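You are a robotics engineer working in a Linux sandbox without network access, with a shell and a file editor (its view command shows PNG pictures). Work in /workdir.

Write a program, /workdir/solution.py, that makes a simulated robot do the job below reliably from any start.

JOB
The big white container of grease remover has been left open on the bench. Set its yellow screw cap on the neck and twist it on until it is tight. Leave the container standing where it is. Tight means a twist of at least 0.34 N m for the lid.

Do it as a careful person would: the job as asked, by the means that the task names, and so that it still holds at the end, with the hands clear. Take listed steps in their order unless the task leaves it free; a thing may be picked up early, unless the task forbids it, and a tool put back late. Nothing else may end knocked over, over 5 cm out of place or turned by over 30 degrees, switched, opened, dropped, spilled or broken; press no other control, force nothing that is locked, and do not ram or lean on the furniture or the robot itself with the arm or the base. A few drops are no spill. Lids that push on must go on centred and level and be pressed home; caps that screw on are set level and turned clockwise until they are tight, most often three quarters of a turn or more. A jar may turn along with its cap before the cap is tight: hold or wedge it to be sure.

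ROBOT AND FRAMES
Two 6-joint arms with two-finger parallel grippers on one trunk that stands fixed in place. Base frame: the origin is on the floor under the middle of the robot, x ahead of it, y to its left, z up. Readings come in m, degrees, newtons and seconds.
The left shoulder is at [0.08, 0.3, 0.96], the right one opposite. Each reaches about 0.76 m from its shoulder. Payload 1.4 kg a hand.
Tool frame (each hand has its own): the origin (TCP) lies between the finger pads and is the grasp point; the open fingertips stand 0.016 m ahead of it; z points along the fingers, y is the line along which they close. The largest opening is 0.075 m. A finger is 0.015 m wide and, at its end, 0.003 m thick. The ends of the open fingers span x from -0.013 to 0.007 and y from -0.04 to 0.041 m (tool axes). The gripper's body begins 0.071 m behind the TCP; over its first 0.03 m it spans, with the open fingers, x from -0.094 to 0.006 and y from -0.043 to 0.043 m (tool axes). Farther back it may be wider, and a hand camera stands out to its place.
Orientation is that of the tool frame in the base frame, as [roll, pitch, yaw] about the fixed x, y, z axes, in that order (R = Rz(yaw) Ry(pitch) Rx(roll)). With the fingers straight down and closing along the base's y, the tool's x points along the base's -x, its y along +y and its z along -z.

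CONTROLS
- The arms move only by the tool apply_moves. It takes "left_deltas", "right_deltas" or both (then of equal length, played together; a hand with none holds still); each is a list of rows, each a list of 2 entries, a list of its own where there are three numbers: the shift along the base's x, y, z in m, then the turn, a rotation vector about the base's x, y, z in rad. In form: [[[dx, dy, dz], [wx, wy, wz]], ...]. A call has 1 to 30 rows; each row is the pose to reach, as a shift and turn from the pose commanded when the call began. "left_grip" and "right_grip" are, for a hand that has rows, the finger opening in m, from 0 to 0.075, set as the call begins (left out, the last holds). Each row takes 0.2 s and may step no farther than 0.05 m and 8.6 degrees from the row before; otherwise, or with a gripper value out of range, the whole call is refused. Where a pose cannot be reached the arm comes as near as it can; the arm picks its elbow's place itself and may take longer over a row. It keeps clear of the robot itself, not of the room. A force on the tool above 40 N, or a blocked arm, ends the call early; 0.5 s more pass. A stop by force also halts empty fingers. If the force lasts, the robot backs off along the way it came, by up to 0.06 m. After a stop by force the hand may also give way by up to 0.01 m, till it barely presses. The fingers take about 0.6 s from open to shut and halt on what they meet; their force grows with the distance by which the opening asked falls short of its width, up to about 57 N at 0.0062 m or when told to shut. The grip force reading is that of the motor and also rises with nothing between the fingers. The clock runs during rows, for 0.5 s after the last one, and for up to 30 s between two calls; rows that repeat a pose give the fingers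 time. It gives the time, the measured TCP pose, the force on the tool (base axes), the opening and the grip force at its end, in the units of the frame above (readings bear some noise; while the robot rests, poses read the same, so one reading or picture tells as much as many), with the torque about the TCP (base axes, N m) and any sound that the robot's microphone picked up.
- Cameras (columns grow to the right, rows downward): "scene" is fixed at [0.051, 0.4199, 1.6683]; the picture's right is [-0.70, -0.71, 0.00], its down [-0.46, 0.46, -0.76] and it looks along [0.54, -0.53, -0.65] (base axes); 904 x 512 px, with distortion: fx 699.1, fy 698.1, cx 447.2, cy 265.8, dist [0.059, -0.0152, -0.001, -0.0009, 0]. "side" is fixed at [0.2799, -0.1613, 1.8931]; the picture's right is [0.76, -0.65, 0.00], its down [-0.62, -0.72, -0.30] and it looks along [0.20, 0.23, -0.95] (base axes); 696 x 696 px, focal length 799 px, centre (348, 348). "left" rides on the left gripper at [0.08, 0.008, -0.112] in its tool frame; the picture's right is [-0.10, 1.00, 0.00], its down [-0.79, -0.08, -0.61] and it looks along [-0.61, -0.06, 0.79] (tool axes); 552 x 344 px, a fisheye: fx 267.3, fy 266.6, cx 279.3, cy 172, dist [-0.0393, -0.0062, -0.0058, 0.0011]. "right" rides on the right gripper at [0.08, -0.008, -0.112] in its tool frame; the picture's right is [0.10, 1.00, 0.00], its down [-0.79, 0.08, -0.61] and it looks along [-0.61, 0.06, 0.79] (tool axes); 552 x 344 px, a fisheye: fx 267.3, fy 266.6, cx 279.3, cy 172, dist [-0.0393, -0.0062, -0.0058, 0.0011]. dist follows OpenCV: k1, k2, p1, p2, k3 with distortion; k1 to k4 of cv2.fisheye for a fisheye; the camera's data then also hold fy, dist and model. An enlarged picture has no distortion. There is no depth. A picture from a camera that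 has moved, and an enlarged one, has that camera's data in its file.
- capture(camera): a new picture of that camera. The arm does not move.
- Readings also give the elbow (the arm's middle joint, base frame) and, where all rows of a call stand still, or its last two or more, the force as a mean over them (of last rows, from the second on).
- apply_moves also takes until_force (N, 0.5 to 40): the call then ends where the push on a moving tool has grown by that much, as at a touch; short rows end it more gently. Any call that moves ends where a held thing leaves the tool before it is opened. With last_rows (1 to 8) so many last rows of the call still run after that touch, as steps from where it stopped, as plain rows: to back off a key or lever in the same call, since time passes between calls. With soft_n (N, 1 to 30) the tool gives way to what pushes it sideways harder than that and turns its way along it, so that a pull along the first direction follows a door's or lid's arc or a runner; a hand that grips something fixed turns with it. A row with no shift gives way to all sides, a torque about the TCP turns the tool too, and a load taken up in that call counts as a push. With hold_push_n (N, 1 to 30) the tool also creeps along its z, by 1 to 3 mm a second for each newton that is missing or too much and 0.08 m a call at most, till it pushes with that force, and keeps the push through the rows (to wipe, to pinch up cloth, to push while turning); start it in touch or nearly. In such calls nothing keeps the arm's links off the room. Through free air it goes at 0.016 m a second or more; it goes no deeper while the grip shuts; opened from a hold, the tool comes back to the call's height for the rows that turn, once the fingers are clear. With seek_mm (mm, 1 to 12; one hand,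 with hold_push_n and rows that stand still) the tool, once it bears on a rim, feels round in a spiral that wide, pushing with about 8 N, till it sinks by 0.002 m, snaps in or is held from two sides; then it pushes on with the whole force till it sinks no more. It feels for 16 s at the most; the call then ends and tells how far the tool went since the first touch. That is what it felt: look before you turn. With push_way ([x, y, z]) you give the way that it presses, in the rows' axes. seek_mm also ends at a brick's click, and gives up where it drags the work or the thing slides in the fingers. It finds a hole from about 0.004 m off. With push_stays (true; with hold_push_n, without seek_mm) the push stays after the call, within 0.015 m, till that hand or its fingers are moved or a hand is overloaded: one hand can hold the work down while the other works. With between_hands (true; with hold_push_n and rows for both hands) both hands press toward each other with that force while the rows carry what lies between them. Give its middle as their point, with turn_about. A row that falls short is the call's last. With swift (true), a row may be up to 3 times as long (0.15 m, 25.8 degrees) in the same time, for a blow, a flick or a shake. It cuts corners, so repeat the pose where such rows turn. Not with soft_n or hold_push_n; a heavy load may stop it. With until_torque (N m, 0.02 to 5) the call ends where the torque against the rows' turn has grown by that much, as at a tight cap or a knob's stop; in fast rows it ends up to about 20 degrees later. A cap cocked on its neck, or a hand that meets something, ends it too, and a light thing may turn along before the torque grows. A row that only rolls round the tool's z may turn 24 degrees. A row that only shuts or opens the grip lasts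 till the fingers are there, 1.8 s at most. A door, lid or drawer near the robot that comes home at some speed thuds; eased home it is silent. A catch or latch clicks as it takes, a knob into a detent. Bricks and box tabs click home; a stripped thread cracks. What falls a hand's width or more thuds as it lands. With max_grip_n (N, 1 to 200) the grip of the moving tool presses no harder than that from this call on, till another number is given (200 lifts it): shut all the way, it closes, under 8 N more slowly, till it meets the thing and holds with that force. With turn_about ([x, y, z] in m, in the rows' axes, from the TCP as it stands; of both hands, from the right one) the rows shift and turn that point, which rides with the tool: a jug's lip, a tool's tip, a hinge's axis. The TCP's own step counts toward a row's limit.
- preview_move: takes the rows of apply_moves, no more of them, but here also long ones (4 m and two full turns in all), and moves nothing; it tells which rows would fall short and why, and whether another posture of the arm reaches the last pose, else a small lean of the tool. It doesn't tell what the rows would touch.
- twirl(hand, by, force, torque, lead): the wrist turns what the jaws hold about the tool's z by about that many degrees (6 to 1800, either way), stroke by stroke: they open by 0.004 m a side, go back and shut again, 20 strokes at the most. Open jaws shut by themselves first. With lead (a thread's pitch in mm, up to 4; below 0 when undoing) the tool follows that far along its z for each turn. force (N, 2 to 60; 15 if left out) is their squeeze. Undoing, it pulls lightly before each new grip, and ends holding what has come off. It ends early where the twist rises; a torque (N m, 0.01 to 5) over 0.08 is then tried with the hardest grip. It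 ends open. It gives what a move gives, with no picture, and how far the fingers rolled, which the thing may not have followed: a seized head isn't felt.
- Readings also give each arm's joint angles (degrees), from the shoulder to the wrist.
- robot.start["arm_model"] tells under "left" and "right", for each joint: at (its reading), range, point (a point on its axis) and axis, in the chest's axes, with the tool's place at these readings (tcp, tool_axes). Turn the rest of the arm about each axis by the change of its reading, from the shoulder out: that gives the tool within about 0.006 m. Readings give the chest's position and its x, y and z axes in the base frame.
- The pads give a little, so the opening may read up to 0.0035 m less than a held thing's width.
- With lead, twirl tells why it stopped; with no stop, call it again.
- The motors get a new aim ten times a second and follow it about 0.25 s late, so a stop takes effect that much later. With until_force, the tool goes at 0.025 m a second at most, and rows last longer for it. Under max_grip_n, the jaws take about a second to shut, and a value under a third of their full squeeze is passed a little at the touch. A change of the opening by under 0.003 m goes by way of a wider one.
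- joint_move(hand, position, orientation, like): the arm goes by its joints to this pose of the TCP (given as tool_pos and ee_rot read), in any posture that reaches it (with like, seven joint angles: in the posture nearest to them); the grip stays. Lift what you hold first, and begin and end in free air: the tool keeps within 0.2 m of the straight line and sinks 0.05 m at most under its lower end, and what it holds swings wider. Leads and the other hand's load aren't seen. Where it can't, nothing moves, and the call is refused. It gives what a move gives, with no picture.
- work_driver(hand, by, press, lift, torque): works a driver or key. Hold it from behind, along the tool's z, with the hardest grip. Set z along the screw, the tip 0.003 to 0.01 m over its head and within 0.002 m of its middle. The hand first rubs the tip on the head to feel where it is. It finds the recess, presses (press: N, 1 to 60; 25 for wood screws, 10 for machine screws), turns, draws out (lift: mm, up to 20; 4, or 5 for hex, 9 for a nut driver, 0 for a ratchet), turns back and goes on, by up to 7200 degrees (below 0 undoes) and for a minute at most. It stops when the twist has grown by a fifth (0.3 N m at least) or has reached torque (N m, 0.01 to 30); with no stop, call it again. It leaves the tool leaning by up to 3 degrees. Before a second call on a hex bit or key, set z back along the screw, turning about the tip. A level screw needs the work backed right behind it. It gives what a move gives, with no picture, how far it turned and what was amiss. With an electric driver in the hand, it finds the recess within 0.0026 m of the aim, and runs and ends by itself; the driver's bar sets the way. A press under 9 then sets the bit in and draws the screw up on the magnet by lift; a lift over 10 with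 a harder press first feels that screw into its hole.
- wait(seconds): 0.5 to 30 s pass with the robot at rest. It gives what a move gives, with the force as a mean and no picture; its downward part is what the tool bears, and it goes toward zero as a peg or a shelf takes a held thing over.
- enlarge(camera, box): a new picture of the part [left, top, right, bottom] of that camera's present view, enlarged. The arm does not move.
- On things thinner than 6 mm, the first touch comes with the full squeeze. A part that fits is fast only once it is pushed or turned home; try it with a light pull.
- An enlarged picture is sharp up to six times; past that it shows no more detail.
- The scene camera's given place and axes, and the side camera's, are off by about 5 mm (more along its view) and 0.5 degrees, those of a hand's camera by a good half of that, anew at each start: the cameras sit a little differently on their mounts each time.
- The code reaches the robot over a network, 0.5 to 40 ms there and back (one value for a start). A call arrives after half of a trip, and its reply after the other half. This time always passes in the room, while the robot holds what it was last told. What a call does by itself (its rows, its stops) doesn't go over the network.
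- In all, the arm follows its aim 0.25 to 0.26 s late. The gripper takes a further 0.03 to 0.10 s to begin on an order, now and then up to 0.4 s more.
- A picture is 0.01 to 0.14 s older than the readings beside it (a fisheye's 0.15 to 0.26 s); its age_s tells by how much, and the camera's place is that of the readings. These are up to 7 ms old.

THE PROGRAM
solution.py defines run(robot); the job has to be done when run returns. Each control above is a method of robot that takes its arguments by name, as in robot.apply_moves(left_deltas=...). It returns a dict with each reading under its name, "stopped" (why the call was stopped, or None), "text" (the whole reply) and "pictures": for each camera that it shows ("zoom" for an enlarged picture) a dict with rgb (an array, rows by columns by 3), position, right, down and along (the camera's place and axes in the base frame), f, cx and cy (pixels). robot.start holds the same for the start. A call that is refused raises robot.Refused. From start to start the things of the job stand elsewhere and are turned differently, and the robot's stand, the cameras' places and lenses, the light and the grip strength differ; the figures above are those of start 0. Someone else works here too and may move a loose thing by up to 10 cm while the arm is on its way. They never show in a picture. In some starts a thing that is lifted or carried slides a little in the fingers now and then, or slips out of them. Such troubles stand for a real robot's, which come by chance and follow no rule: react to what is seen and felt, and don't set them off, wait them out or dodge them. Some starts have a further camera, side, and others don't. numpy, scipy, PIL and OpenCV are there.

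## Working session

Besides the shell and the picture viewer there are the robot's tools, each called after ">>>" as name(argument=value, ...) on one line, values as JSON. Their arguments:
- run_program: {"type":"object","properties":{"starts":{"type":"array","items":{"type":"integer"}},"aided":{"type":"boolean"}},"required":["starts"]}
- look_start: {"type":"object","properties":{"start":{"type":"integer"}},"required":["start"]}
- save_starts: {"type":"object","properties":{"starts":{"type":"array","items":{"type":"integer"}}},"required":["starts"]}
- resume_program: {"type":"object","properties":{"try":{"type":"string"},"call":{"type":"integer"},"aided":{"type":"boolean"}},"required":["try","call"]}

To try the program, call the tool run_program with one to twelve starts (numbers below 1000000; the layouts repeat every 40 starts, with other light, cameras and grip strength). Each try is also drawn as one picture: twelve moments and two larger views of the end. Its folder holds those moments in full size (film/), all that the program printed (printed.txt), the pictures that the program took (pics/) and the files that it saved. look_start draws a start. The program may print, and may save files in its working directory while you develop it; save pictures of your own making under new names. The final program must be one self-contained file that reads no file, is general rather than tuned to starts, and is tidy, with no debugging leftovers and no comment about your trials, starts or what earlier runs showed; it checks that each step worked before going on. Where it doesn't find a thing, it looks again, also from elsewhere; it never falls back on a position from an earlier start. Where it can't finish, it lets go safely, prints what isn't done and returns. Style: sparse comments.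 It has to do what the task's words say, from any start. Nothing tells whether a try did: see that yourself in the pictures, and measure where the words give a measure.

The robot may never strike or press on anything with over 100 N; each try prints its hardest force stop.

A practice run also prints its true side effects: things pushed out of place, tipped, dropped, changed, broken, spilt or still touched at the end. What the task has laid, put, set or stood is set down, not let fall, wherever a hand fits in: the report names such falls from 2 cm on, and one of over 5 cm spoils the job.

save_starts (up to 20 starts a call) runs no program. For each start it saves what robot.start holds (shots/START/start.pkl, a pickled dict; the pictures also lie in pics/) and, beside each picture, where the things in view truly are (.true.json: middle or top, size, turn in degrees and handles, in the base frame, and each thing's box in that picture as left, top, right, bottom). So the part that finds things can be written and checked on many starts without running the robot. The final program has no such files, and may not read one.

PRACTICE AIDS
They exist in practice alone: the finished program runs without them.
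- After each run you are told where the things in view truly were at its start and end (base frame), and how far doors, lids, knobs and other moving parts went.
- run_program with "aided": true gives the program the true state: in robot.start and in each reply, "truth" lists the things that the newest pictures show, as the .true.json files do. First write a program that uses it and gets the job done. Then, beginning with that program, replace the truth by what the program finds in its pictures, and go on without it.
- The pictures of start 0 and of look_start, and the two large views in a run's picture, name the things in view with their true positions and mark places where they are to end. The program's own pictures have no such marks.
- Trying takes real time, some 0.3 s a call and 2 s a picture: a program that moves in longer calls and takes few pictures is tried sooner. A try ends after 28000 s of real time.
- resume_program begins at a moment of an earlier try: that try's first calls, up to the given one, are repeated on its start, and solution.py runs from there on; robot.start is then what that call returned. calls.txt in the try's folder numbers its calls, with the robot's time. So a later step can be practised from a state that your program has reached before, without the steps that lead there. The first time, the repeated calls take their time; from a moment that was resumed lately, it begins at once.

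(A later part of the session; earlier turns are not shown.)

```bash
cd /workdir && cat src/40_cap.py src/50_arm.py
```

```text
CAP_PROFILE = np.array([[0.0212, 0.011], [0.0222, 0.0107], [0.0229, 0.0100], [0.0232, 0.009],
                        [0.0240, -0.0105], [0.0236, -0.011], [0.0225, -0.011]])
BEARINGS = circle(UP, 144)[:, :2]


def cap_pixels(view, centre, axis):
    """Pixels that span the cap's silhouette, and those round the face that is turned to the camera."""
    rings = view.project(centre + CAP_PROFILE[:, None, :1] * circle(axis, 64) + CAP_PROFILE[:, None, 1:] * axis)
    return rings.reshape(-1, 2), rings[0 if (view.pos - centre) @ axis > 0 else -1]


def cap_outline(view, centre, axis, spacing):
    """Pixels along the silhouette and the face's near edge, behind which the neck or a glaring top
    may show; their normals out of the yellow; and which belong to the face."""
    (uv, normals), (rim, outward) = (along_hull(convex_hull(pixels), spacing / view.pixel_size(centre))
                                     for pixels in cap_pixels(view, centre, axis))
    face = axis * np.sign((view.pos - centre) @ axis)
    to_wall = unit(view.project(centre - 0.001 * face) - view.project(centre))
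    near = (outward @ to_wall > 0.4) & (0.1 < unit(view.pos - centre - CAP_HEIGHT / 2 * face) @ face < 0.85)
    return np.vstack([uv, rim[near]]), np.vstack([normals, -outward[near]]), np.arange(len(uv) + near.sum()) >= len(uv)


def cap_likeness(view, centre, axis, shifts, blur):
    """How much of the cap's outline runs along edges of yellow, for each shift of the cap."""
    uv, normals, _ = cap_outline(view, centre, axis, 0.004)
    uv = view.project(view.pos + view.rays(uv) * norm(centre - view.pos) + shifts[:, None])
    edges = view.yellow_edges(max(1.0, blur / view.pixel_size(centre)))
    fall = -(nearest(edges, uv) * normals).sum(-1) * view.inside(uv)
    return (fall * np.abs(fall) * np.where(fall > 0, 1.0, 0.5)).mean(1)


def search_cap(views, centre, axis, reach):
    """The place within reach where the cap's outline suits the views best, sought from coarse to fine."""
    sight = unit(centre - views[0].pos)
    frame, depth = np.vstack([circle(sight, 4)[:2], sight]), reach
    while True:
        step = max(reach / 9, 0.001)
        across, along = np.arange(-reach, reach + step / 2, step), np.linspace(-depth, depth, 19 if len(views) > 1 else 11)
        shifts = np.column_stack(grid(across, across, along)) @ frame
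        likeness = sum(cap_likeness(view, centre, axis, shifts, 0.6 * step) for view in views)
        centre = centre + shifts[likeness.argmax()]
        if step < 0.0015:
            return centre
        reach, depth = 3 * step, 3 * step if len(views) > 1 else 0.6 * depth


def outside_cap(view, edge, inner, centre, axis):
    """How far (m) each pixel lies outside the cap's silhouette or, where inner, outside its face."""
    body, face = ((pixels @ BEARINGS.T).max(0) for pixels in cap_pixels(view, centre, axis))
    return (edge @ BEARINGS.T - np.where(inner[:, None], face, body)).max(1) * view.pixel_size(centre)


def edges_near_cap(view, centre, axis, window):
    """The clearest edge from yellow to not yellow by each point of the cap's outline, and its weight."""
    pixel = view.pixel_size(centre)
    uv, normals, inner = cap_outline(view, centre, axis, 0.001)
    steps = np.linspace(-1, 1, 31) * max(window / pixel, 2.0)
    across, out = uv[:, None] + steps[:, None] * normals[:, None], normals[:, None]

    def change(way):
        return norm(np.dstack([sample(plane, across + way) - sample(plane, across - way) for plane in view.colours]))

    side = max(2.0, 0.0006 / pixel) * out
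    fading = np.clip((sample(view.yellow, across - side) - sample(view.yellow, across + side)) / 0.25, 0, 1)
    response = np.maximum(change(out) - 2 * change(out[..., ::-1] * [1, -1]), 0) * fading**2
    offset, strength = peak_offsets(response, steps)
    weight = np.clip(strength / 5 - 0.4, 0, 1) * (np.abs(offset) < 0.9 * steps[-1]) * view.inside(uv, 3)
    return uv + offset[:, None] * normals, inner, weight


class CapFit:
    """The cap's pose that explains its outline in one or more views, and the share of the outline found."""

    def __init__(self, views, centre, axis=UP, reach=0.02, tilt_sd=4.0, height_sd=0.03):
        self.centre, self.axis, self.share, self.error = centre, axis, 0.0, np.inf
        if not views:
            return
        spread = np.array([0.03, 0.03, height_sd, np.radians(tilt_sd), np.radians(tilt_sd)])
        self.centre = search_cap(views, centre, axis, reach)
        x = np.r_[self.centre - centre, 0, 0]

        def misfit(y):
            gaps = [outside_cap(*point, centre + y[:3], tipped(axis, y[3:])) * weight for *point, weight in points]
            return np.concatenate(gaps + [y / spread])

        for window in (0.003, 0.002, 0.002, 0.0015, 0.001, 0.0008, 0.0008):
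            points, shares = [], []
            for view in views:
                edge, inner, weight = edges_near_cap(view, self.centre, self.axis, window)
                scale = max(0.4 * window, 0.6 * view.pixel_size(centre))
                miss = outside_cap(view, edge, inner, self.centre, self.axis) / scale
                points.append((view, edge, inner, np.sqrt(weight / (1 + miss**2)) * 0.3 / scale))
                shares.append(np.sum(weight * (np.abs(miss) < 1.5)) / np.sum(~inner))
            result = least_squares(misfit, x, x_scale=[0.001] * 3 + [0.03] * 2, max_nfev=5)
            x = result.x
            self.centre, self.axis = centre + x[:3], tipped(axis, x[3:])
        self.shares = shares  # DEV
        self.share, self.error = max(shares), np.sqrt(np.diag(np.linalg.inv(result.jac.T @ result.jac))[:3].max())

    @property
    def ok(self):
        return self.share > 0.35


def cap_sightings(view, low, high, level=CAP_ON_BENCH):
    """Fits of a cap at this level to the yellow patches over a box of the bench, the best first."""
    count, labels, _, middles = cv2.connectedComponentsWithStats((view.yellow > 0.2).astype(np.uint8))
    areas = np.bincount(labels[view.yellow > 0.36], minlength=count)
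    fits = []
    for middle, area in zip(middles[areas > 20], areas[areas > 20]):
        place = view.on_level(middle, level)
        if (low < place[:2]).all() and (place[:2] < high).all() and 3e-4 < area * view.pixel_size(place)**2 < 6e-3:
            doubt = np.radians(view.angle_sd) * norm(place - view.pos)
            fit = CapFit([view], place, reach=0.02, tilt_sd=view.angle_sd, height_sd=doubt)
            if fit.share > 0.5 and abs(fit.centre[2] - level) < 0.02 + 3 * doubt:
                fits.append(fit)
    return sorted(fits, key=lambda fit: -fit.share)


def bench_edge(view):
    """The x of the bench's front edge, its innermost long straight line, and the length (m) seen of it."""
    xs, ys = np.arange(0.3, 0.74, 0.002), np.arange(-0.4, 0.4, 0.004)
    grey = np.log(view.grey(0.8) + 25)
    lines = []
    for slant in np.radians(np.arange(-1.5, 1.51, 0.05)):
        x, y = np.meshgrid(xs, ys, indexing="ij")
        uv = view.project(np.dstack([x + slant * y, y, np.full_like(x, BENCH_Z)]))
        rise = np.gradient(sample(grey, uv), axis=0)
        calm = np.roll(maximum_filter(np.abs(rise), (11, 1)), -10, 0) < np.maximum(0.02, 0.15 * np.abs(rise))
        lines.append((np.clip(np.abs(rise) / 0.02 - 0.6, 0, 1) * calm * view.inside(uv, 2)).sum(1) * 0.004)
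        lines[-1] = np.vstack([lines[-1], (np.abs(rise) * calm * view.inside(uv, 2)).sum(1)])
    length, strength = np.max(lines, 0)
    inner = np.flatnonzero(length > 0.6 * length.max())
    if not len(inner):
        return 0.0, 0.0
    first = max(0, inner[-1] - 4)
    best = first + strength[first:inner[-1] + 1].argmax()
    return xs[best], length[first:inner[-1] + 1].max()


class Body:
    """The robot, its latest readings and pictures, and the corrections of its cameras' poses."""

    def __init__(self, robot):
        self.robot, self.readings = robot, robot.start
        self.fixed = [name for name in ("side", "scene") if name in robot.start["pictures"]]
        self.latest, self.corrections = {}, {camera: (np.eye(3), np.zeros(3)) for camera in self.fixed}
        self.still = True

    def move(self, **arguments):
        self.readings, self.still = self.robot.apply_moves(**arguments), False
        self.dev(arguments)  # DEV
        return self.readings

    def settle(self):
        if not self.still:
            self.readings, self.still = self.robot.wait(seconds=0.5), True
            self.dev()  # DEV

    def view(self, camera, picture):
        return View(picture, camera not in self.fixed).moved(*self.corrections[camera])

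    def look(self, camera):
        self.latest[camera] = self.view(camera, self.robot.capture(camera=camera)["pictures"][camera])
        return self.latest[camera]

    def zoom(self, camera, point, radius):
        """An enlarged picture round a point, for a camera that has not moved since its last look."""
        view = self.latest[camera]
        middle = view.project(point)
        if not view.inside(middle, 10):
            return None
        self.settle()
        half = max(radius / view.pixel_size(point), 24)
        box = np.r_[np.maximum(middle - half, 0), np.minimum(middle + half, view.size)]
        reply = self.robot.enlarge(camera=camera, box=[int(side) for side in box])
        return self.view(camera, reply["pictures"]["zoom"])

    def anchor(self, camera, seen, axis, true):
        """Correct a camera's pose so that what it has at seen, along axis, stands upright at true."""
        turn = turn_between(axis, UP)
        shift = true - turn @ seen
        old_turn, old_shift = self.corrections[camera]
        self.corrections[camera] = turn @ old_turn, turn @ old_shift + shift
        self.latest[camera].moved(turn, shift)


JOINTS = [0, 1, 3, 4, 5, 6]
EASE = 4
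STIFFNESS = np.array([80.0, 80.0, 80.0, 10.0, 10.0, 10.0])  # N m per radian
# Balls (x, y, z, radius in the tool frame) round the open fingers, the camera and the gripper's body.
FINGER_BALLS = [[x, y * side, z, r] for side in (1, -1)
                for x, y, z, r in ([-0.003, 0.036, 0.008, 0.008], [-0.008, 0.036, -0.015, 0.011], [-0.018, 0.034, -0.045, 0.016])]
CAMERA_BALLS = [[0.085, 0, -0.118, 0.018], [0.055, 0, -0.118, 0.008], [0.03, 0, -0.118, 0.008]]
PALM_BALLS = [[x, y, -0.09, 0.022] for x in (-0.018, -0.072) for y in (-0.026, 0.026)] + [[-0.043, 0, -0.135, 0.042]]
HAND_BALLS = np.array(FINGER_BALLS + CAMERA_BALLS + PALM_BALLS)
BALL_RADII = np.r_[HAND_BALLS[:, 3], [0.045] * 9]
BEHIND_FINGERS = np.arange(len(BALL_RADII)) >= len(FINGER_BALLS)


def eased(path):
    """The path after its first point, begun and ended slowly so that the arm does not ring."""
    at = np.cumsum(np.convolve(np.ones(len(path) - 1), np.ones(EASE) / EASE))
    return np.column_stack([np.interp(at, np.arange(len(path)), column) for column in path.T])


class Arm:
    """One arm's kinematics, and moves that allow for the friction in its soft joints."""

    def __init__(self, body, side):
        start = body.robot.start
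        model = start["arm_model"][side]
        chest, frame = np.array(start["chest position"]), np.array(start["chest axes"])
        self.body, self.side = body, side
        self.zero = np.radians(model["at"])[JOINTS]
        self.range = np.radians(model["range"])[JOINTS]
        self.safe_range = self.range + np.radians([3, -3])
        self.safe_range[2, 0] = np.radians(32)  # a straighter elbow makes the arm jump
        self.points = np.array(model["point"])[JOINTS] @ frame + chest
        self.axes = unit(np.array(model["axis"])[JOINTS] @ frame)
        self.tcp = np.array(model["tcp"]) @ frame + chest
        self.tool = Rotation.from_matrix((np.array(model["tool_axes"]) @ frame).T).as_matrix()
        self.offset = np.zeros(6)  # true joint angles less those read
        self.bias = np.radians([0, 0.1, 0.08, 0.03, 0, 0])  # angles read less those aimed at
        self.rest = self.aim = self.posture()
        self.effort = np.zeros(2)  # the downward push and the clockwise twist that the aim provides for
        self.setbacks = 0
        place, axes = self.read_pose()
        camera = View(start["pictures"][side])
        self.lens, self.lens_axes = (camera.pos - place) @ axes, axes.T @ camera.axes

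    @property
    def limits(self):
        return self.safe_range + self.offset[:, None]

    def reading(self, name):
        return np.array(self.body.readings[f"{self.side}_{name}"], float)

    def read_pose(self):
        return self.reading("tool_pos"), Rotation.from_euler("xyz", self.reading("ee_rot"), degrees=True).as_matrix()

    def posture(self):
        return self.solve(*self.read_pose(), np.radians(self.reading("joint angles"))[JOINTS], self.range)[0] + self.offset

    def pose(self):
        return self.forward(self.posture())[:2]

    def look(self):
        self.body.settle()
        (read_place, read_axes), (place, axes) = self.read_pose(), self.pose()
        turn = axes @ read_axes.T
        self.body.corrections[self.side] = turn, place - turn @ read_place
        return self.body.look(self.side)

    def calibrate(self, fit, true, doubt):
        """Find the joint offsets by which the cap that the hand's camera has seen stands upright at true."""
        q = self.posture()
        place, axes = self.forward(q)[:2]
        point, way = (fit.centre - place) @ axes, fit.axis @ axes
        tilt_sd = np.radians(0.5 + 10 * max(0.92 - fit.share, 0))

        def misfit(change):
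            tcp, tool = self.forward(q + change)[:2]
            return np.r_[(tcp + tool @ point - true) / [doubt, doubt, 0.0005], (tool @ way)[:2] / tilt_sd,
                         change / np.radians([1, 1, 1.5, 2.5, 2, 2.5])]

        change = least_squares(misfit, np.zeros(6)).x
        self.offset = self.offset + change
        log("calibrate", self.side, ((true - fit.centre) * 1e3).round(1), np.degrees(self.offset).round(1), misfit(change)[:5].round(1))  # DEV
        tcp, tool = self.forward(q + change)[:2]
        return tcp + tool @ point

    def holds_cap(self):
        return abs(self.reading("grip_width") - 2 * CAP_RADIUS + 0.002) < 0.005 and self.reading("gripper_force") > 8

    def facing(self, point):
        return bearing(point - self.points[0])

    def yaw(self):
        return bearing(self.pose()[1][:, 1] @ rot(UP * np.pi / 2))

    def forward(self, q):
        """TCP, tool axes, joint points and joint axes, for one posture or many."""
        turn, shift = np.eye(3) + np.zeros(q.shape[:-1] + (1, 1)), 0.0
        points, axes = [], []
        for point, axis, angle in zip(self.points, self.axes, np.moveaxis(q - self.zero, -1, 0)):
            points.append(turn @ point + shift)
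            axes.append(turn @ axis)
            cross, angle = np.cross(np.eye(3), axis), np.asarray(angle)[..., None, None]
            turn = turn @ (np.eye(3) + np.sin(angle) * cross + (1 - np.cos(angle)) * (cross @ cross))
            shift = points[-1] - turn @ point
        return turn @ self.tcp + shift, turn @ self.tool, np.stack(points, -2), np.stack(axes, -2)

    def solve(self, place, axes, seed=np.radians([0, 40, 75, 0, 90, 0]), limits=None):
        """Postures for tool poses, and whether each is reached."""
        low, high = (self.limits if limits is None else limits).T
        q = seed + np.zeros(np.broadcast_shapes(place.shape[:-1], axes.shape[:-2]) + (1,))
        for _ in range(30):
            tcp, tool, points, ways = self.forward(q)
            miss = np.concatenate([place - tcp, 0.2 * rotvec(axes @ np.swapaxes(tool, -1, -2))], -1)
            if norm(miss).max() < 2e-5:
                break
            rates = np.concatenate([np.cross(ways, tcp[..., None, :] - points), 0.2 * ways], -1)
            step = np.linalg.solve(rates @ np.swapaxes(rates, -1, -2) + 1e-5 * np.eye(6), rates @ miss[..., None])[..., 0]
            q = np.clip(q + step * 0.35 / np.maximum(np.abs(step).max(-1, keepdims=True), 0.35), low, high)
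        return q, norm(miss) < 0.001

    def reach(self, place, axes):
        q, reached = self.solve(place, axes)
        if not reached:
            raise Setback(f"a pose is out of the {self.side} arm's reach")
        return q

    def solve_near(self, places, axes):
        """Postures for a row of poses; where one is out of reach, the hand's pitch gives way."""
        q, reached = self.solve(places, axes, self.posture())
        for dip in sorted(np.r_[-12:0, 1:13], key=abs):
            if reached.all():
                break
            left = np.flatnonzero(~reached)
            q[left], reached[left] = self.solve(places[left], axes[left] @ rot([0, np.radians(dip), 0]), q[left])
        return q, reached.all()

    def balls(self, q):
        tcp, tool, points, _ = self.forward(q)
        hand = tcp[..., None, :] + HAND_BALLS[:, :3] @ np.swapaxes(tool, -1, -2)
        chain = points[..., [1, 2, 2, 2, 2, 3, 4, 4, 1], :], points[..., [2, 3, 3, 3, 3, 4, 5, 5, 2], :]
        share = np.array([0.75, 0, 0.25, 0.5, 0.75, 0, 0, 0.7, 0.4])[:, None]
        return np.concatenate([hand, chain[0] * (1 - share) + chain[1] * share], -2)

    def slack(self, q):
        lever = norm((self.forward(q)[0] - self.points[1])[:2])
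        return np.radians([0.17, 0.15 + 1.03 * lever, 0.46, 0.28, 0.26, 0.26])

    def send(self, aims, **options):
        rows, last = [], self.aim
        for aim in aims:
            places, axes = self.forward(np.array([last, aim]))[:2]
            count = int(max(norm(places[1] - places[0]) / 0.042, norm(rotvec(axes[1] @ axes[0].T)) / np.radians(7.8))) + 1
            rows += list(np.linspace(last, aim, count + 1)[1:])
            last = aim
        for first in range(0, len(rows), 30):
            part = rows[first:first + 30]
            places, axes = self.forward(np.array([self.aim] + part))[:2]
            deltas = np.stack([places[1:] - places[0], rotvec(axes[1:] @ axes[0].T)], 1)
            reply = self.body.move(**{f"{self.side}_deltas": deltas.tolist()}, **options)
            self.aim = part[-1]
            fault = reply["stopped"] or next((key for key in reply if "out of reach" in key), None)
            if fault:
                self.aim, self.effort = self.posture() - self.offset, np.zeros(2)
                raise Setback(fault)

    def strain(self, q, effort):
        """How far the soft joints must be aimed past a posture to push down and twist clockwise."""
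        tcp, _, points, ways = self.forward(q)
        return -(effort[0] * np.cross(ways, tcp - points) + effort[1] * ways)[:, 2] / STIFFNESS

    def follow(self, path, effort=(0.0, 0.0)):
        """Lead the joints through these postures, aiming past each by the slack that friction leaves."""
        last = self.posture()
        path = eased(np.vstack([last, path]))
        lead = self.aim - self.strain(last, self.effort) - (last - self.offset - self.bias)
        aims = []
        for q, share in zip(path, np.linspace(0, 1, len(path) + 1)[1:]):
            slack = self.slack(q)
            way = np.clip((q - last) / np.radians(0.12), -1, 1)
            lead = slack * way + (1 - np.abs(way)) * np.clip(lead + last - q, -slack, slack)
            aims.append(q - self.offset - self.bias + lead + self.strain(q, self.effort + share * (effort - self.effort)))
            last = q
        self.effort = np.array(effort, float)
        self.send(np.clip(aims, *(self.safe_range + np.radians([-2, 2])).T))

    def relax(self, change=0.0):
        """Aim the joints at where they stand, or that little way from it."""
        aim = self.posture() - self.offset - self.bias + change + self.slack(self.posture()) * np.sign(change)
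        count = 2 + int(self.effort[0])
        self.effort = np.zeros(2)
        self.send(np.linspace(self.aim, aim, count + 1)[1:])

    def trim_height(self, height):
        """Set the TCP's height by the wrist, which is far more exact than the joints before it."""
        for _ in range(4):
            self.body.settle()
            tcp, _, points, ways = self.forward(self.posture())
            if abs(height - tcp[2]) < 0.003:
                return
            self.relax(np.eye(6)[3] * (height - tcp[2]) / np.cross(ways[3], tcp - points[3])[2])

    def swing(self, path):
        """A long move through free air; where it ends tells how the joints hang."""
        self.follow(path)
        miss = self.posture() - path[-1]
        if np.abs(miss).max() > np.radians(6):
            raise Setback(f"the {self.side} arm did not arrive")
        self.bias = self.bias + 0.6 * miss

    def line(self, poses, step=0.02, turn=5.0):
        """Postures along straight lines from here through the poses, and whether all are reached."""
        place, axes = self.pose()
        places, turns = [], []
        for goal, goal_axes in poses:
            spin = rotvec(goal_axes @ axes.T)
            count = int(max(norm(goal - place) / step, np.degrees(norm(spin)) / turn)) + 1
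            shares = np.linspace(0, 1, count + 1)[1:, None]
            places.append(place + shares * (goal - place))
            turns.append(rot(shares * spin) @ axes)
            place, axes = goal, goal_axes
        return self.solve_near(np.vstack(places), np.vstack(turns))

    def glide(self, *poses, step=0.02, turn=5.0, settle=0, effort=(0.0, 0.0)):
        path, reached = self.line(poses, step, turn)
        if not reached:
            raise Setback(f"a pose is out of the {self.side} arm's reach")
        self.follow(path, effort)
        for _ in range(settle):
            if norm(self.pose()[0] - poses[-1][0]) > 0.002:
                self.follow(path[-1:])

    def open(self):
        self.send([self.aim], **{f"{self.side}_grip": WIDE_OPEN})

    def shut(self):
        self.send([self.aim], **{f"{self.side}_grip": 0.0}, max_grip_n=GRIP_FORCE)


class Hold:
    """Where the cap sits in a hand, in the tool's frame."""

    def __init__(self, arm, centre, axis):
        place, axes = arm.pose()
        self.arm, self.centre, self.axis = arm, (centre - place) @ axes, axis @ axes
        self.pitch = np.degrees(np.arctan2(-self.axis[2], -self.axis[0]))

    def cap(self):
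        place, axes = self.arm.pose()
        return place + axes @ self.centre, axes @ self.axis

    def pose(self, yaw, centre, axis=UP):
        """The tool's pose that puts the cap at this centre, along this axis."""
        axes = tool_axes(yaw, self.pitch)
        axes = turn_between(axes @ self.axis, axis) @ axes
        return centre - axes @ self.centre, axes
```

```bash
cd /workdir && cat src/60_room.py src/70_plan.py src/75_scout.py
```

```text
JUG_FACES = [ConvexHull(part).equations for part in
             JUG_PARTS[:3] + [np.vstack([rounded_level(z, -0.022, 0.022, 0.022, 0.022) for z in (0.25, 0.285)])]]


def corner_gap(*outside):
    outside = np.stack(outside, -1)
    return norm(np.maximum(outside, 0)) + np.minimum(outside.max(-1), 0)


class Room:
    """Where the bench's edge, the container and the cap were last seen."""

    def __init__(self):
        self.edge, self.mouth, self.yaw, self.capped, self.cap = 0.44, None, 0.0, False, None

    def fixed_gaps(self, balls):
        """Free space from the bench, its drawer's handle, the gear to its sides and the robot's trunk."""
        x, y, z = np.moveaxis(balls - BENCH_Z * UP, -1, 0)
        ahead = self.edge - x
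        return np.array([corner_gap(ahead, z), corner_gap(ahead - 0.033, z + 0.087),
                         corner_gap(ahead + 0.08, 0.4 - np.abs(y), z - 0.14), corner_gap(x - 0.1, np.abs(y) - 0.16)]) - BALL_RADII

    def bench_gap(self, balls):
        return self.fixed_gaps(balls).min(0)

    def jug_gap(self, balls, radii=BALL_RADII):
        if self.mouth is None:
            return (corner_gap(self.edge - balls[..., 0], balls[..., 2] - MOUTH_Z - 0.02) - radii).min(-1)
        local = (balls - self.mouth) @ rot(UP * np.radians(self.yaw))
        gaps = corner_gap(norm(local[..., :2]) - 0.105, local[..., 2] - 0.015)
        close = gaps < 0.1
        gaps[close] = np.min([(local[close] @ faces[:, :3].T + faces[:, 3]).max(-1) for faces in JUG_FACES], 0)
        return (gaps - radii).min(-1)

    def gaps(self, balls, others):
        """Free space from each kind of obstacle, a row for each."""
        from_robot = balls[..., :len(HAND_BALLS), 0].min(-1) - 0.2
        gaps = [*self.fixed_gaps(balls).min(-1), self.jug_gap(balls), arm_gap(balls, others), from_robot]
        if self.cap is not None:
            gaps.append((norm(balls - self.cap) - BALL_RADII - CAP_RADIUS).min(-1))
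        return np.array(gaps)


def arm_gap(balls, others):
    """Free space between postures' balls and those of the other arm in one posture or several."""
    others = others.reshape(-1, 3)
    apart = np.sqrt(np.maximum((balls**2).sum(-1)[..., None] + (others**2).sum(-1) - 2 * balls @ others.T, 0))
    return (apart - BALL_RADII[:, None] - np.resize(BALL_RADII, len(others))).min((-1, -2)) - 0.01


def joint_line(arm, start, goal):
    places = arm.forward(np.array([start, goal]))[0]
    count = int(max(np.abs(goal - start).max() / np.radians(5), norm(places[1] - places[0]) / 0.03)) + 2
    return np.linspace(start, goal, count + 1)[1:]


def free_route(room, arm, goal, others):
    """Postures from here to a goal that keep clear of everything, by way of one more if need be."""
    start = arm.posture()
    ends = room.gaps(arm.balls(np.array([start, goal])), others)
    rng = np.random.default_rng(0)
    drawn_back = (start + goal) / 2 + np.radians([0, -25, 20, 0, 0, 0])
    scatter = rng.normal(size=(300, 6)) * np.radians([20, 20, 22, 25, 20, 15])
    best, best_via, least = None, (start + goal) / 2, np.inf
    for fresh in (drawn_back + scatter[80:], scatter[:0]):
        vias = np.clip(np.vstack([best_via, best_via + 0.5 * scatter[:80], fresh]), *arm.limits.T)
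        lengths = norm(vias - start) + norm(vias - goal)
        for length, via in zip(np.sort(lengths), vias[np.argsort(lengths)]):
            if length > least:
                break
            path = np.vstack([joint_line(arm, start, via), joint_line(arm, via, goal)])
            leeway = np.minimum(ends[:, :1] + 0.03 * norm(path - start), ends[:, 1:] + 0.03 * norm(path - goal)) - 0.004
            gap = room.gaps(arm.balls(path), others)
            cost = length + 40 * np.maximum(np.minimum(0.06, leeway) - gap, 0).max()
            if cost < least and (gap > np.minimum(0.02, leeway)).all():
                best, best_via, least = path, via, cost
    if best is None:
        raise Setback(f"the {arm.side} arm finds no free way")
    return best
CAP_AHEAD = 0.004  # of the TCP, when gripped
BACK_FROM_EDGE = 0.051
NEAR, FAR = 0.04, 0.13


def grip_pose(centre, yaw, pitch, back=0.0, up=0.0):
    """The tool's pose for a cap at this centre, drawn back and raised from it."""
    lift = np.where(np.asarray(pitch) > 20, 0.005, 0.0)[..., None]
    return centre - (back + CAP_AHEAD) * heading(yaw) + (up + lift) * UP, tool_axes(yaw, pitch)


def viewing_pose(centre, yaw, pitch, distance):
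    """A pose from which the hand's own camera sees the cap on the bench ahead of the fingers."""
    axes = tool_axes(yaw, np.maximum(pitch, 26))
    return centre - axes @ [0.028, 0, distance], axes


def sighting_pose(centre, yaw, pitch):
    """Above and behind a grip on the seated cap, so that the hand's camera sees over the container's handle."""
    return grip_pose(centre, yaw, pitch, 0.01, 0.024 - 0.0015 * pitch)


def carrying_height(pitch):
    """How far the cap is lifted off the bench; in a side grip the camera has to clear it too."""
    return 0.11 if pitch < 25 else 0.03


def standoff_pose(mouth, yaw, pitch):
    """Where the held cap waits, short of the neck and above it."""
    return grip_pose(mouth, yaw, pitch, 0.08, CAP_ON_THREAD + 0.03)


def grip_merit(room, arm, centre, yaw, pitch):
    """How much room the hand has to grip a cap on the bench in each of these ways; -inf for too little."""
    poses = [grip_pose(centre, yaw, pitch), grip_pose(centre, yaw, pitch, back=-0.006),
             viewing_pose(centre, yaw, pitch, NEAR), viewing_pose(centre, yaw, pitch, FAR)]
    q, reached = arm.solve(*map(np.stack, zip(*poses)))
    balls = arm.balls(q)
    jug = (room.jug_gap(balls) - np.c_[[0, 0, 0, 0.02]]).min(0)
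    bench = room.bench_gap(balls[[0, 2, 3]])[..., BEHIND_FINGERS].min((0, -1))
    level = np.broadcast_to(pitch, jug.shape) < 20
    bench = np.where(level, room.bench_gap(balls[0])[..., len(FINGER_BALLS):len(FINGER_BALLS) + 3].min(-1) - 0.012, bench)
    play = np.degrees(np.minimum(q[0] - arm.limits[:, 0], arm.limits[:, 1] - q[0])) / [1, 1, 3, 1, 1, 1]
    merit = (2 * np.minimum(jug, 0.035) + 2 * np.minimum(bench, 0.014) + 0.002 * np.minimum(play.min(-1), 6)
             - 0.0002 * np.abs(yaw - arm.facing(centre)))
    return np.where(reached.all(0) & (jug > 0.004) & (bench > np.where(level, 0.0, -0.012)), merit, -np.inf)


def best_grips(room, arm, centres, pitches):
    """For each centre the merit, yaw and pitch of the best grip."""
    index, swivel, pitch = grid(np.arange(len(centres)), np.arange(-48, 49, 8), pitches)
    yaw = arm.facing(centres[index]) + swivel
    merit = grip_merit(room, arm, centres[index], yaw, pitch).reshape(len(centres), -1)
    best = merit.argmax(1) + merit.shape[1] * np.arange(len(centres))
    return merit.max(1), yaw[best], pitch[best]


def edge_spots(room):
    """Free places for the cap along the bench's edge."""
    ys = np.arange(-0.33, 0.26, 0.03)
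    spots = np.column_stack([np.full(len(ys), room.edge + BACK_FROM_EDGE), ys, np.full(len(ys), CAP_ON_BENCH)])
    return spots[room.jug_gap(spots[:, None] + 0.01 * UP, CAP_RADIUS) > 0.025]


def staging_plan(room, arms, capper, pitch):
    """Which arm sets the cap down where, for the capping hand: arm, pitch, yaw, spot, yaw at the spot."""
    spots = edge_spots(room)
    worth = sum(best_grips(room, capper, spots + [overshoot, 0, 0], [pitch])[0] for overshoot in (0, 0.008))
    behind_jug = room.jug_gap(np.linspace(room.cap, spots, 12, axis=1), CAP_RADIUS) < 0.005
    worth -= 0.05 * norm(spots - room.cap) + 0.2 * behind_jug
    plans = []
    for arm in arms:
        for tilt in (55, 47, 43, 40, 37, 35, 33):
            merit, yaws, _ = best_grips(room, arm, np.vstack([room.cap, spots]), [tilt])
            total = 2 * merit[0] + merit[1:] + worth
            k = total.argmax()
            plans.append((total[k], arm, tilt, yaws[0], spots[k], yaws[k + 1]))
    total, *plan = max(plans, key=lambda plan: plan[0])
    if total == -np.inf:
        raise Setback("the hands have no room to grip the cap")
    return plan


def turning_plan(room, arm, spare):
    """Worth, pitch, first and last yaw of the best clockwise stroke on the seated cap."""
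    facing = arm.facing(room.mouth)
    yaws, pitches = facing + np.arange(-30, 30.1, 2.5), np.array([1, 3, 5, 8])
    q, reached = arm.solve(*grip_pose(room.mouth + spare * heading(facing), yaws, pitches[:, None], up=CAP_SEATED))
    gaps = room.jug_gap(arm.balls(q)[..., BEHIND_FINGERS, :], BALL_RADII[BEHIND_FINGERS])
    plans = [(0.0, pitches[0], facing, facing)]
    for pitch, usable, gap in zip(pitches, reached & (gaps > 0.003), gaps):
        for start, end in np.flatnonzero(np.diff(np.r_[False, usable, False])).reshape(-1, 2):
            plans.append((yaws[end - 1] - yaws[start] + 700 * min(gap[start:end].min(), 0.012), pitch, yaws[end - 1], yaws[start]))
    return max(plans)


def capping_plan(room, arm):
    """How well this arm can seat and turn the cap, and the pitch that suits it best."""
    facing = arm.facing(room.mouth)
    pitch, spare = grid([2, 5, 8, 11, 14], np.arange(0, 0.041, 0.004))
    hover = room.mouth + spare[:, None] * heading(facing) + (CAP_ON_THREAD + 0.012) * UP
    reached = arm.solve(*grip_pose(hover, facing, pitch + np.array([[-4], [4]])))[1].all(0)
    worth = np.where(reached, 500 * spare - np.abs(pitch - 8), -20 - pitch)
    return turning_plan(room, arm, 0.006)[0] + worth.max(), pitch[worth.argmax()]


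def side_grip_plan(room, arms, enough):
    """The capping arm, its pitch, and its yaw for gripping the cap where it lies; None if it cannot."""
    plans = []
    for arm in arms:
        worth, pitch = capping_plan(room, arm)
        merit, yaws, _ = best_grips(room, arm, np.vstack([room.cap, edge_spots(room)]), [pitch])
        ready = merit[0] > min(merit[1:].max() - 0.018, enough)
        plans.append((worth + 8 * ready - 10 * arm.setbacks, arm, pitch, yaws[0] if ready else None))
    return max(plans, key=lambda plan: plan[0])[1:]


def level_route(room, arm, start, goal, others):
    """Postures that carry the held cap from one pose to another, level and over the bench."""
    (a, a_axes), (b, b_axes) = start, goal
    x, y, z = grid(np.arange(room.edge + 0.05, 0.78, 0.035), np.arange(-0.35, 0.36, 0.035), [max(a[2], b[2])])
    vias = np.vstack([(a + b) / 2, np.column_stack([x, y, z])])
    cost = norm(vias - a) + norm(vias - b) + (vias[:, 2] > 1.0) * np.maximum(room.edge + 0.13 - vias[:, 0], 0)
    swivels = [bearing(axes[:, 1]) - 90 - arm.facing(place) for place, axes in (start, goal)]
    pitches = [np.degrees(np.arctan2(-axes[2, 2], -axes[2, 0])) for axes in (a_axes, b_axes)]
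    end_balls = arm.balls(arm.solve(np.array([a, b]), np.array([a_axes, b_axes]))[0])
    ends, bench_margin = room.jug_gap(end_balls), min(0.004, room.bench_gap(end_balls).min() - 0.003)
    for margin in (0.03, 0.012):
        for via in vias[np.argsort(cost)][:50]:
            places = np.vstack([np.linspace(u, v, int(norm(v - u) / 0.022) + 2)[1:] for u, v in ((a, via), (via, b))])
            share = np.linspace(0, 1, len(places) + 1)[1:]
            axes = tool_axes(arm.facing(places) + np.interp(share, [0, 1], swivels), np.interp(share, [0, 1], pitches))
            path, reached = arm.solve_near(places, axes)
            balls = arm.balls(path)
            leeway = np.minimum(ends[0] + 0.1 * norm(places - a), ends[1] + 0.1 * norm(places - b)) - 0.005
            if (reached and (room.jug_gap(balls) > np.minimum(margin, leeway)).all()
                    and room.bench_gap(balls).min() > bench_margin and arm_gap(balls, others).min() > 0):
                return path
    raise Setback(f"the {arm.side} arm finds no way to carry the cap")


def sight_gap(balls, eye, point):
    """How far the balls keep from the cone of sight between an eye and a cap at this point."""
    line = (point - eye)[..., None, :]
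    share = np.clip(((balls - eye[..., None, :]) * line).sum(-1) / norm(line)**2, 0, 1)
    gaps = norm(balls - eye[..., None, :] - share[..., None] * line) - BALL_RADII - 0.035 * share
    return np.where(share * norm(line) > 0.04, gaps, 1.0).min(-1)


def watching_postures(room, arm, yaw, others, eyes):
    """Postures from which this arm's camera sees the neck from beside the other hand, the best first."""
    low, high = arm.limits.T
    toward = arm.solve(*grip_pose(room.mouth - 0.2 * heading(arm.facing(room.mouth)), arm.facing(room.mouth), 10))[0][0]
    low, high = np.r_[toward - 0.9, -0.6, 0.5, low[3:] + 0.03], np.r_[toward + 0.9, 1.1, 2.2, high[3:] - 0.03]
    q = np.random.default_rng(0).uniform(low, high, (200000, 6))
    places, axes = arm.forward(q)[:2]
    lens, target = places + axes @ arm.lens, room.mouth + 0.02 * UP
    sight = unit(target - lens)
    across, down, ahead = (np.einsum("ni,nij->nj", sight, axes) @ arm.lens_axes).T
    rise = np.degrees(np.arcsin(-sight[:, 2]))
    round_by = np.abs((bearing(sight) - yaw + 180) % 360 - 180)
    cost = (np.abs(round_by - 100) / 25 + np.abs(rise - 34) / 10 + norm(target - lens) / 0.1
            + norm(q - arm.rest) / 2 + np.abs(across))
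    if eyes:  # lines of sight that cross well give the depth
        lines = unit(target - np.array(eyes))
        crossing = np.maximum(norm(np.cross(sight[:, None], lines)).max(1), norm(np.cross(lines[0], lines[-1])))
        cost += 6 * np.maximum(0.6 - crossing, 0)
    usable = (ahead > 0) & (np.abs(across) < 0.6) & (down > -0.44) & (down < np.minimum(np.abs(across) - 0.28, 0.2))
    usable &= (rise > 20) & (rise < 55) & (round_by > 35)
    best = np.flatnonzero(usable)[np.argsort(cost[usable])[:1500]]
    q, cost, balls = q[best], cost[best], arm.balls(q[best])
    gap = room.gaps(balls, others).min(0)
    cost += 40 * np.maximum(0.07 - gap, 0) + sum(2.0 * (sight_gap(balls, eye, target) < 0.01) for eye in eyes)
    free = (gap > 0.03) & (sight_gap(balls, lens[best], target) > 0.005)
    return q[free][np.argsort(cost[free])]
SEARCH_LOW, SEARCH_HIGH = np.array([0.42, -0.42]), np.array([0.92, 0.46])
RAISED = np.radians([[10, 0, 42, 68, 75, -105], [-5, 0, 42, 78, 55, 108]])  # the hand's camera high over the bench


class Scout:
    """Keeps the room's picture true, and sights the cap with all the cameras that see the neck."""

    def __init__(self, body, room, arms):
        self.body, self.room, self.arms = body, room, arms
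        self.edge_seen, self.caps, self.by_yaw, self.eyes, self.watcher = False, {}, 0, [], None

    def other(self, arm):
        return self.arms[arm is self.arms[0]]

    def other_balls(self, arm):
        other = self.other(arm)
        return other.balls(other.posture())

    def travel(self, arm, posture):
        if np.abs(posture - arm.posture()).max() > np.radians(4):
            arm.swing(free_route(self.room, arm, posture, self.other_balls(arm)))

    def rest_arms(self):
        for arm in self.arms:
            self.travel(arm, arm.rest)

    def find_neck(self, camera, guess, reach, share=0.55):
        """The mouth's middle and axis as a camera has them, or None."""
        zoom = self.body.zoom(camera, guess, 0.04)
        if not zoom:
            return None
        centre, axis, found = fit_neck(zoom, guess, reach)
        log("neck", camera, centre, axis, round(found, 2))  # DEV
        return (centre, axis) if found >= share else None

    def find_jug(self, camera, view):
        """The mouth, the likeness by the handle's heading, and the open neck's fit (None under the cap); or None."""
        for score, mouth, by_yaw, capped in jug_sightings(view, SEARCH_LOW, SEARCH_HIGH)[:2]:
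            log("jug", camera, round(score, 2), mouth, YAWS[by_yaw.argmax()], capped)  # DEV
            if capped and score > 0.42:
                return mouth, by_yaw, None
            neck = not capped and score > 0.22 and self.find_neck(camera, mouth, 0.006, 0.75 if view.on_hand else 0.55)
            if neck:
                return view.levelled(neck[0], MOUTH_Z), by_yaw, neck
        return None

    def find_cap(self, view):
        for fit in cap_sightings(view, SEARCH_LOW, SEARCH_HIGH):
            return view.levelled(fit.centre, CAP_ON_BENCH)
        return None

    def lookouts(self):
        """Sets of views to search: as the arms stand, with the arms aside, then from each raised hand."""
        yield {camera: self.body.look(camera) for camera in self.body.fixed}
        for inward in (-30, 25):
            for arm in self.arms:
                self.travel(arm, arm.rest + np.radians([inward, -10, 0, 0, 0, 0]))
            yield {camera: self.body.look(camera) for camera in self.body.fixed}
        self.rest_arms()
        for arm in self.arms:
            for posture in RAISED:
                self.travel(arm, posture)
                yield {arm.side: arm.look()}
            self.rest_arms()

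    def survey(self):
        """Find the bench's edge, the container and the cap."""
        room = self.room
        room.mouth, room.cap, self.caps, self.watcher = None, None, {}, None
        for views in self.lookouts():
            for camera, view in views.items():
                self.take_in(camera, view)
            if self.edge_seen and room.mouth is not None and (room.capped or room.cap is not None):
                log("survey", room.edge, room.mouth, room.yaw, room.capped, room.cap, self.eyes)  # DEV
                self.rest_arms()
                return
        raise Trouble(f"the {'bench' if not self.edge_seen else 'container' if room.mouth is None else 'cap'} is not to be seen")

    def take_in(self, camera, view):
        room = self.room
        if not self.edge_seen and not view.on_hand:
            edge, length = bench_edge(view)
            if length > 0.25:
                room.edge, self.edge_seen = edge, True
        jug = self.find_jug(camera, view)
        if jug and room.mouth is None:
            room.mouth, room.capped = jug[0], jug[2] is None
            self.by_yaw, self.eyes = 0, []
        if jug and camera not in self.eyes and norm(jug[0] - room.mouth) < 0.05:
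            self.by_yaw = self.by_yaw + jug[1]
            room.yaw = YAWS[self.by_yaw.argmax()]
            if not view.on_hand:
                self.eyes.append(camera)
                if jug[2] and not room.capped:
                    self.body.anchor(camera, *jug[2], room.mouth)
        cap = None if jug and jug[2] is None else self.find_cap(view)
        if cap is not None and not view.on_hand:
            self.caps[camera] = cap
        if room.cap is None:
            room.cap = cap

    def check_jug(self):
        """Raise a setback if the container no longer stands where it stood."""
        room = self.room
        for camera in self.eyes:
            jug = self.find_jug(camera, self.body.look(camera))
            if jug:
                if norm(jug[0] - room.mouth) > 0.005:
                    room.mouth, room.yaw = jug[0], YAWS[jug[1].argmax()]
                    raise Setback("the container has been moved")
                return

    def check_cap(self):
        for camera, before in self.caps.items():
            now = self.find_cap(self.body.look(camera))
            if now is not None:
                if norm(now - before) > 0.012:
                    self.room.cap = now
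                    raise Setback("the cap has been moved")
                return

    def post_watch(self, arm, yaw, busy):
        """Put the free hand where its camera sees the neck, clear of the busy one's way."""
        room, body = self.room, self.body
        arm.shut()
        lenses = [body.latest[camera].pos for camera in self.eyes]
        postures = watching_postures(room, arm, yaw, busy, lenses)
        for posture in np.roll(postures, -20 * self.other(arm).setbacks, 0)[:60:15]:
            self.travel(arm, posture)
            self.check_jug()
            for _, guess in neck_candidates(arm.look(), room.mouth - 0.08, room.mouth + 0.08)[:2]:
                neck = self.find_neck(arm.side, guess, 0.008, 0.6)
                if neck:
                    body.anchor(arm.side, *neck, room.mouth)
                    neck = self.find_neck(arm.side, room.mouth, 0.004, 0.75)
                    if neck:
                        body.anchor(arm.side, *neck, room.mouth)
                        self.watcher = arm.side
                        return
                    break
        raise Setback("the free hand's camera does not see the neck")

    def check_neck(self):
        neck = self.find_neck(self.watcher, self.room.mouth, 0.004)
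        if not neck or norm(neck[0] - self.room.mouth) > 0.004:
            raise Setback("the neck is no longer where it was")

    def own_view(self, arm, guess, axis=UP, reach=0.012):
        """The cap as the arm's own camera has it, which is true to the fingers."""
        fit = CapFit([arm.look()], guess, axis, reach, 4.0)
        zoom = self.body.zoom(arm.side, fit.centre, 0.04) if fit.share > 0.2 else None
        if zoom:
            fit = CapFit([zoom], fit.centre, axis, 0.01, 4.0)
        log_own(self, arm, fit)  # DEV
        return fit

    def all_views(self, guess, axis=UP, reach=0.012):
        """The cap relative to the neck, as the cameras set right by the neck have it together."""
        cameras = self.eyes + [self.watcher] * bool(self.watcher)
        views = [view for view in (self.body.zoom(camera, guess, 0.035 + reach) for camera in cameras) if view]
        fit = CapFit(views, guess, axis, reach, 4.0)
        log_held(self, fit, views, guess, axis)  # DEV
        return fit
```

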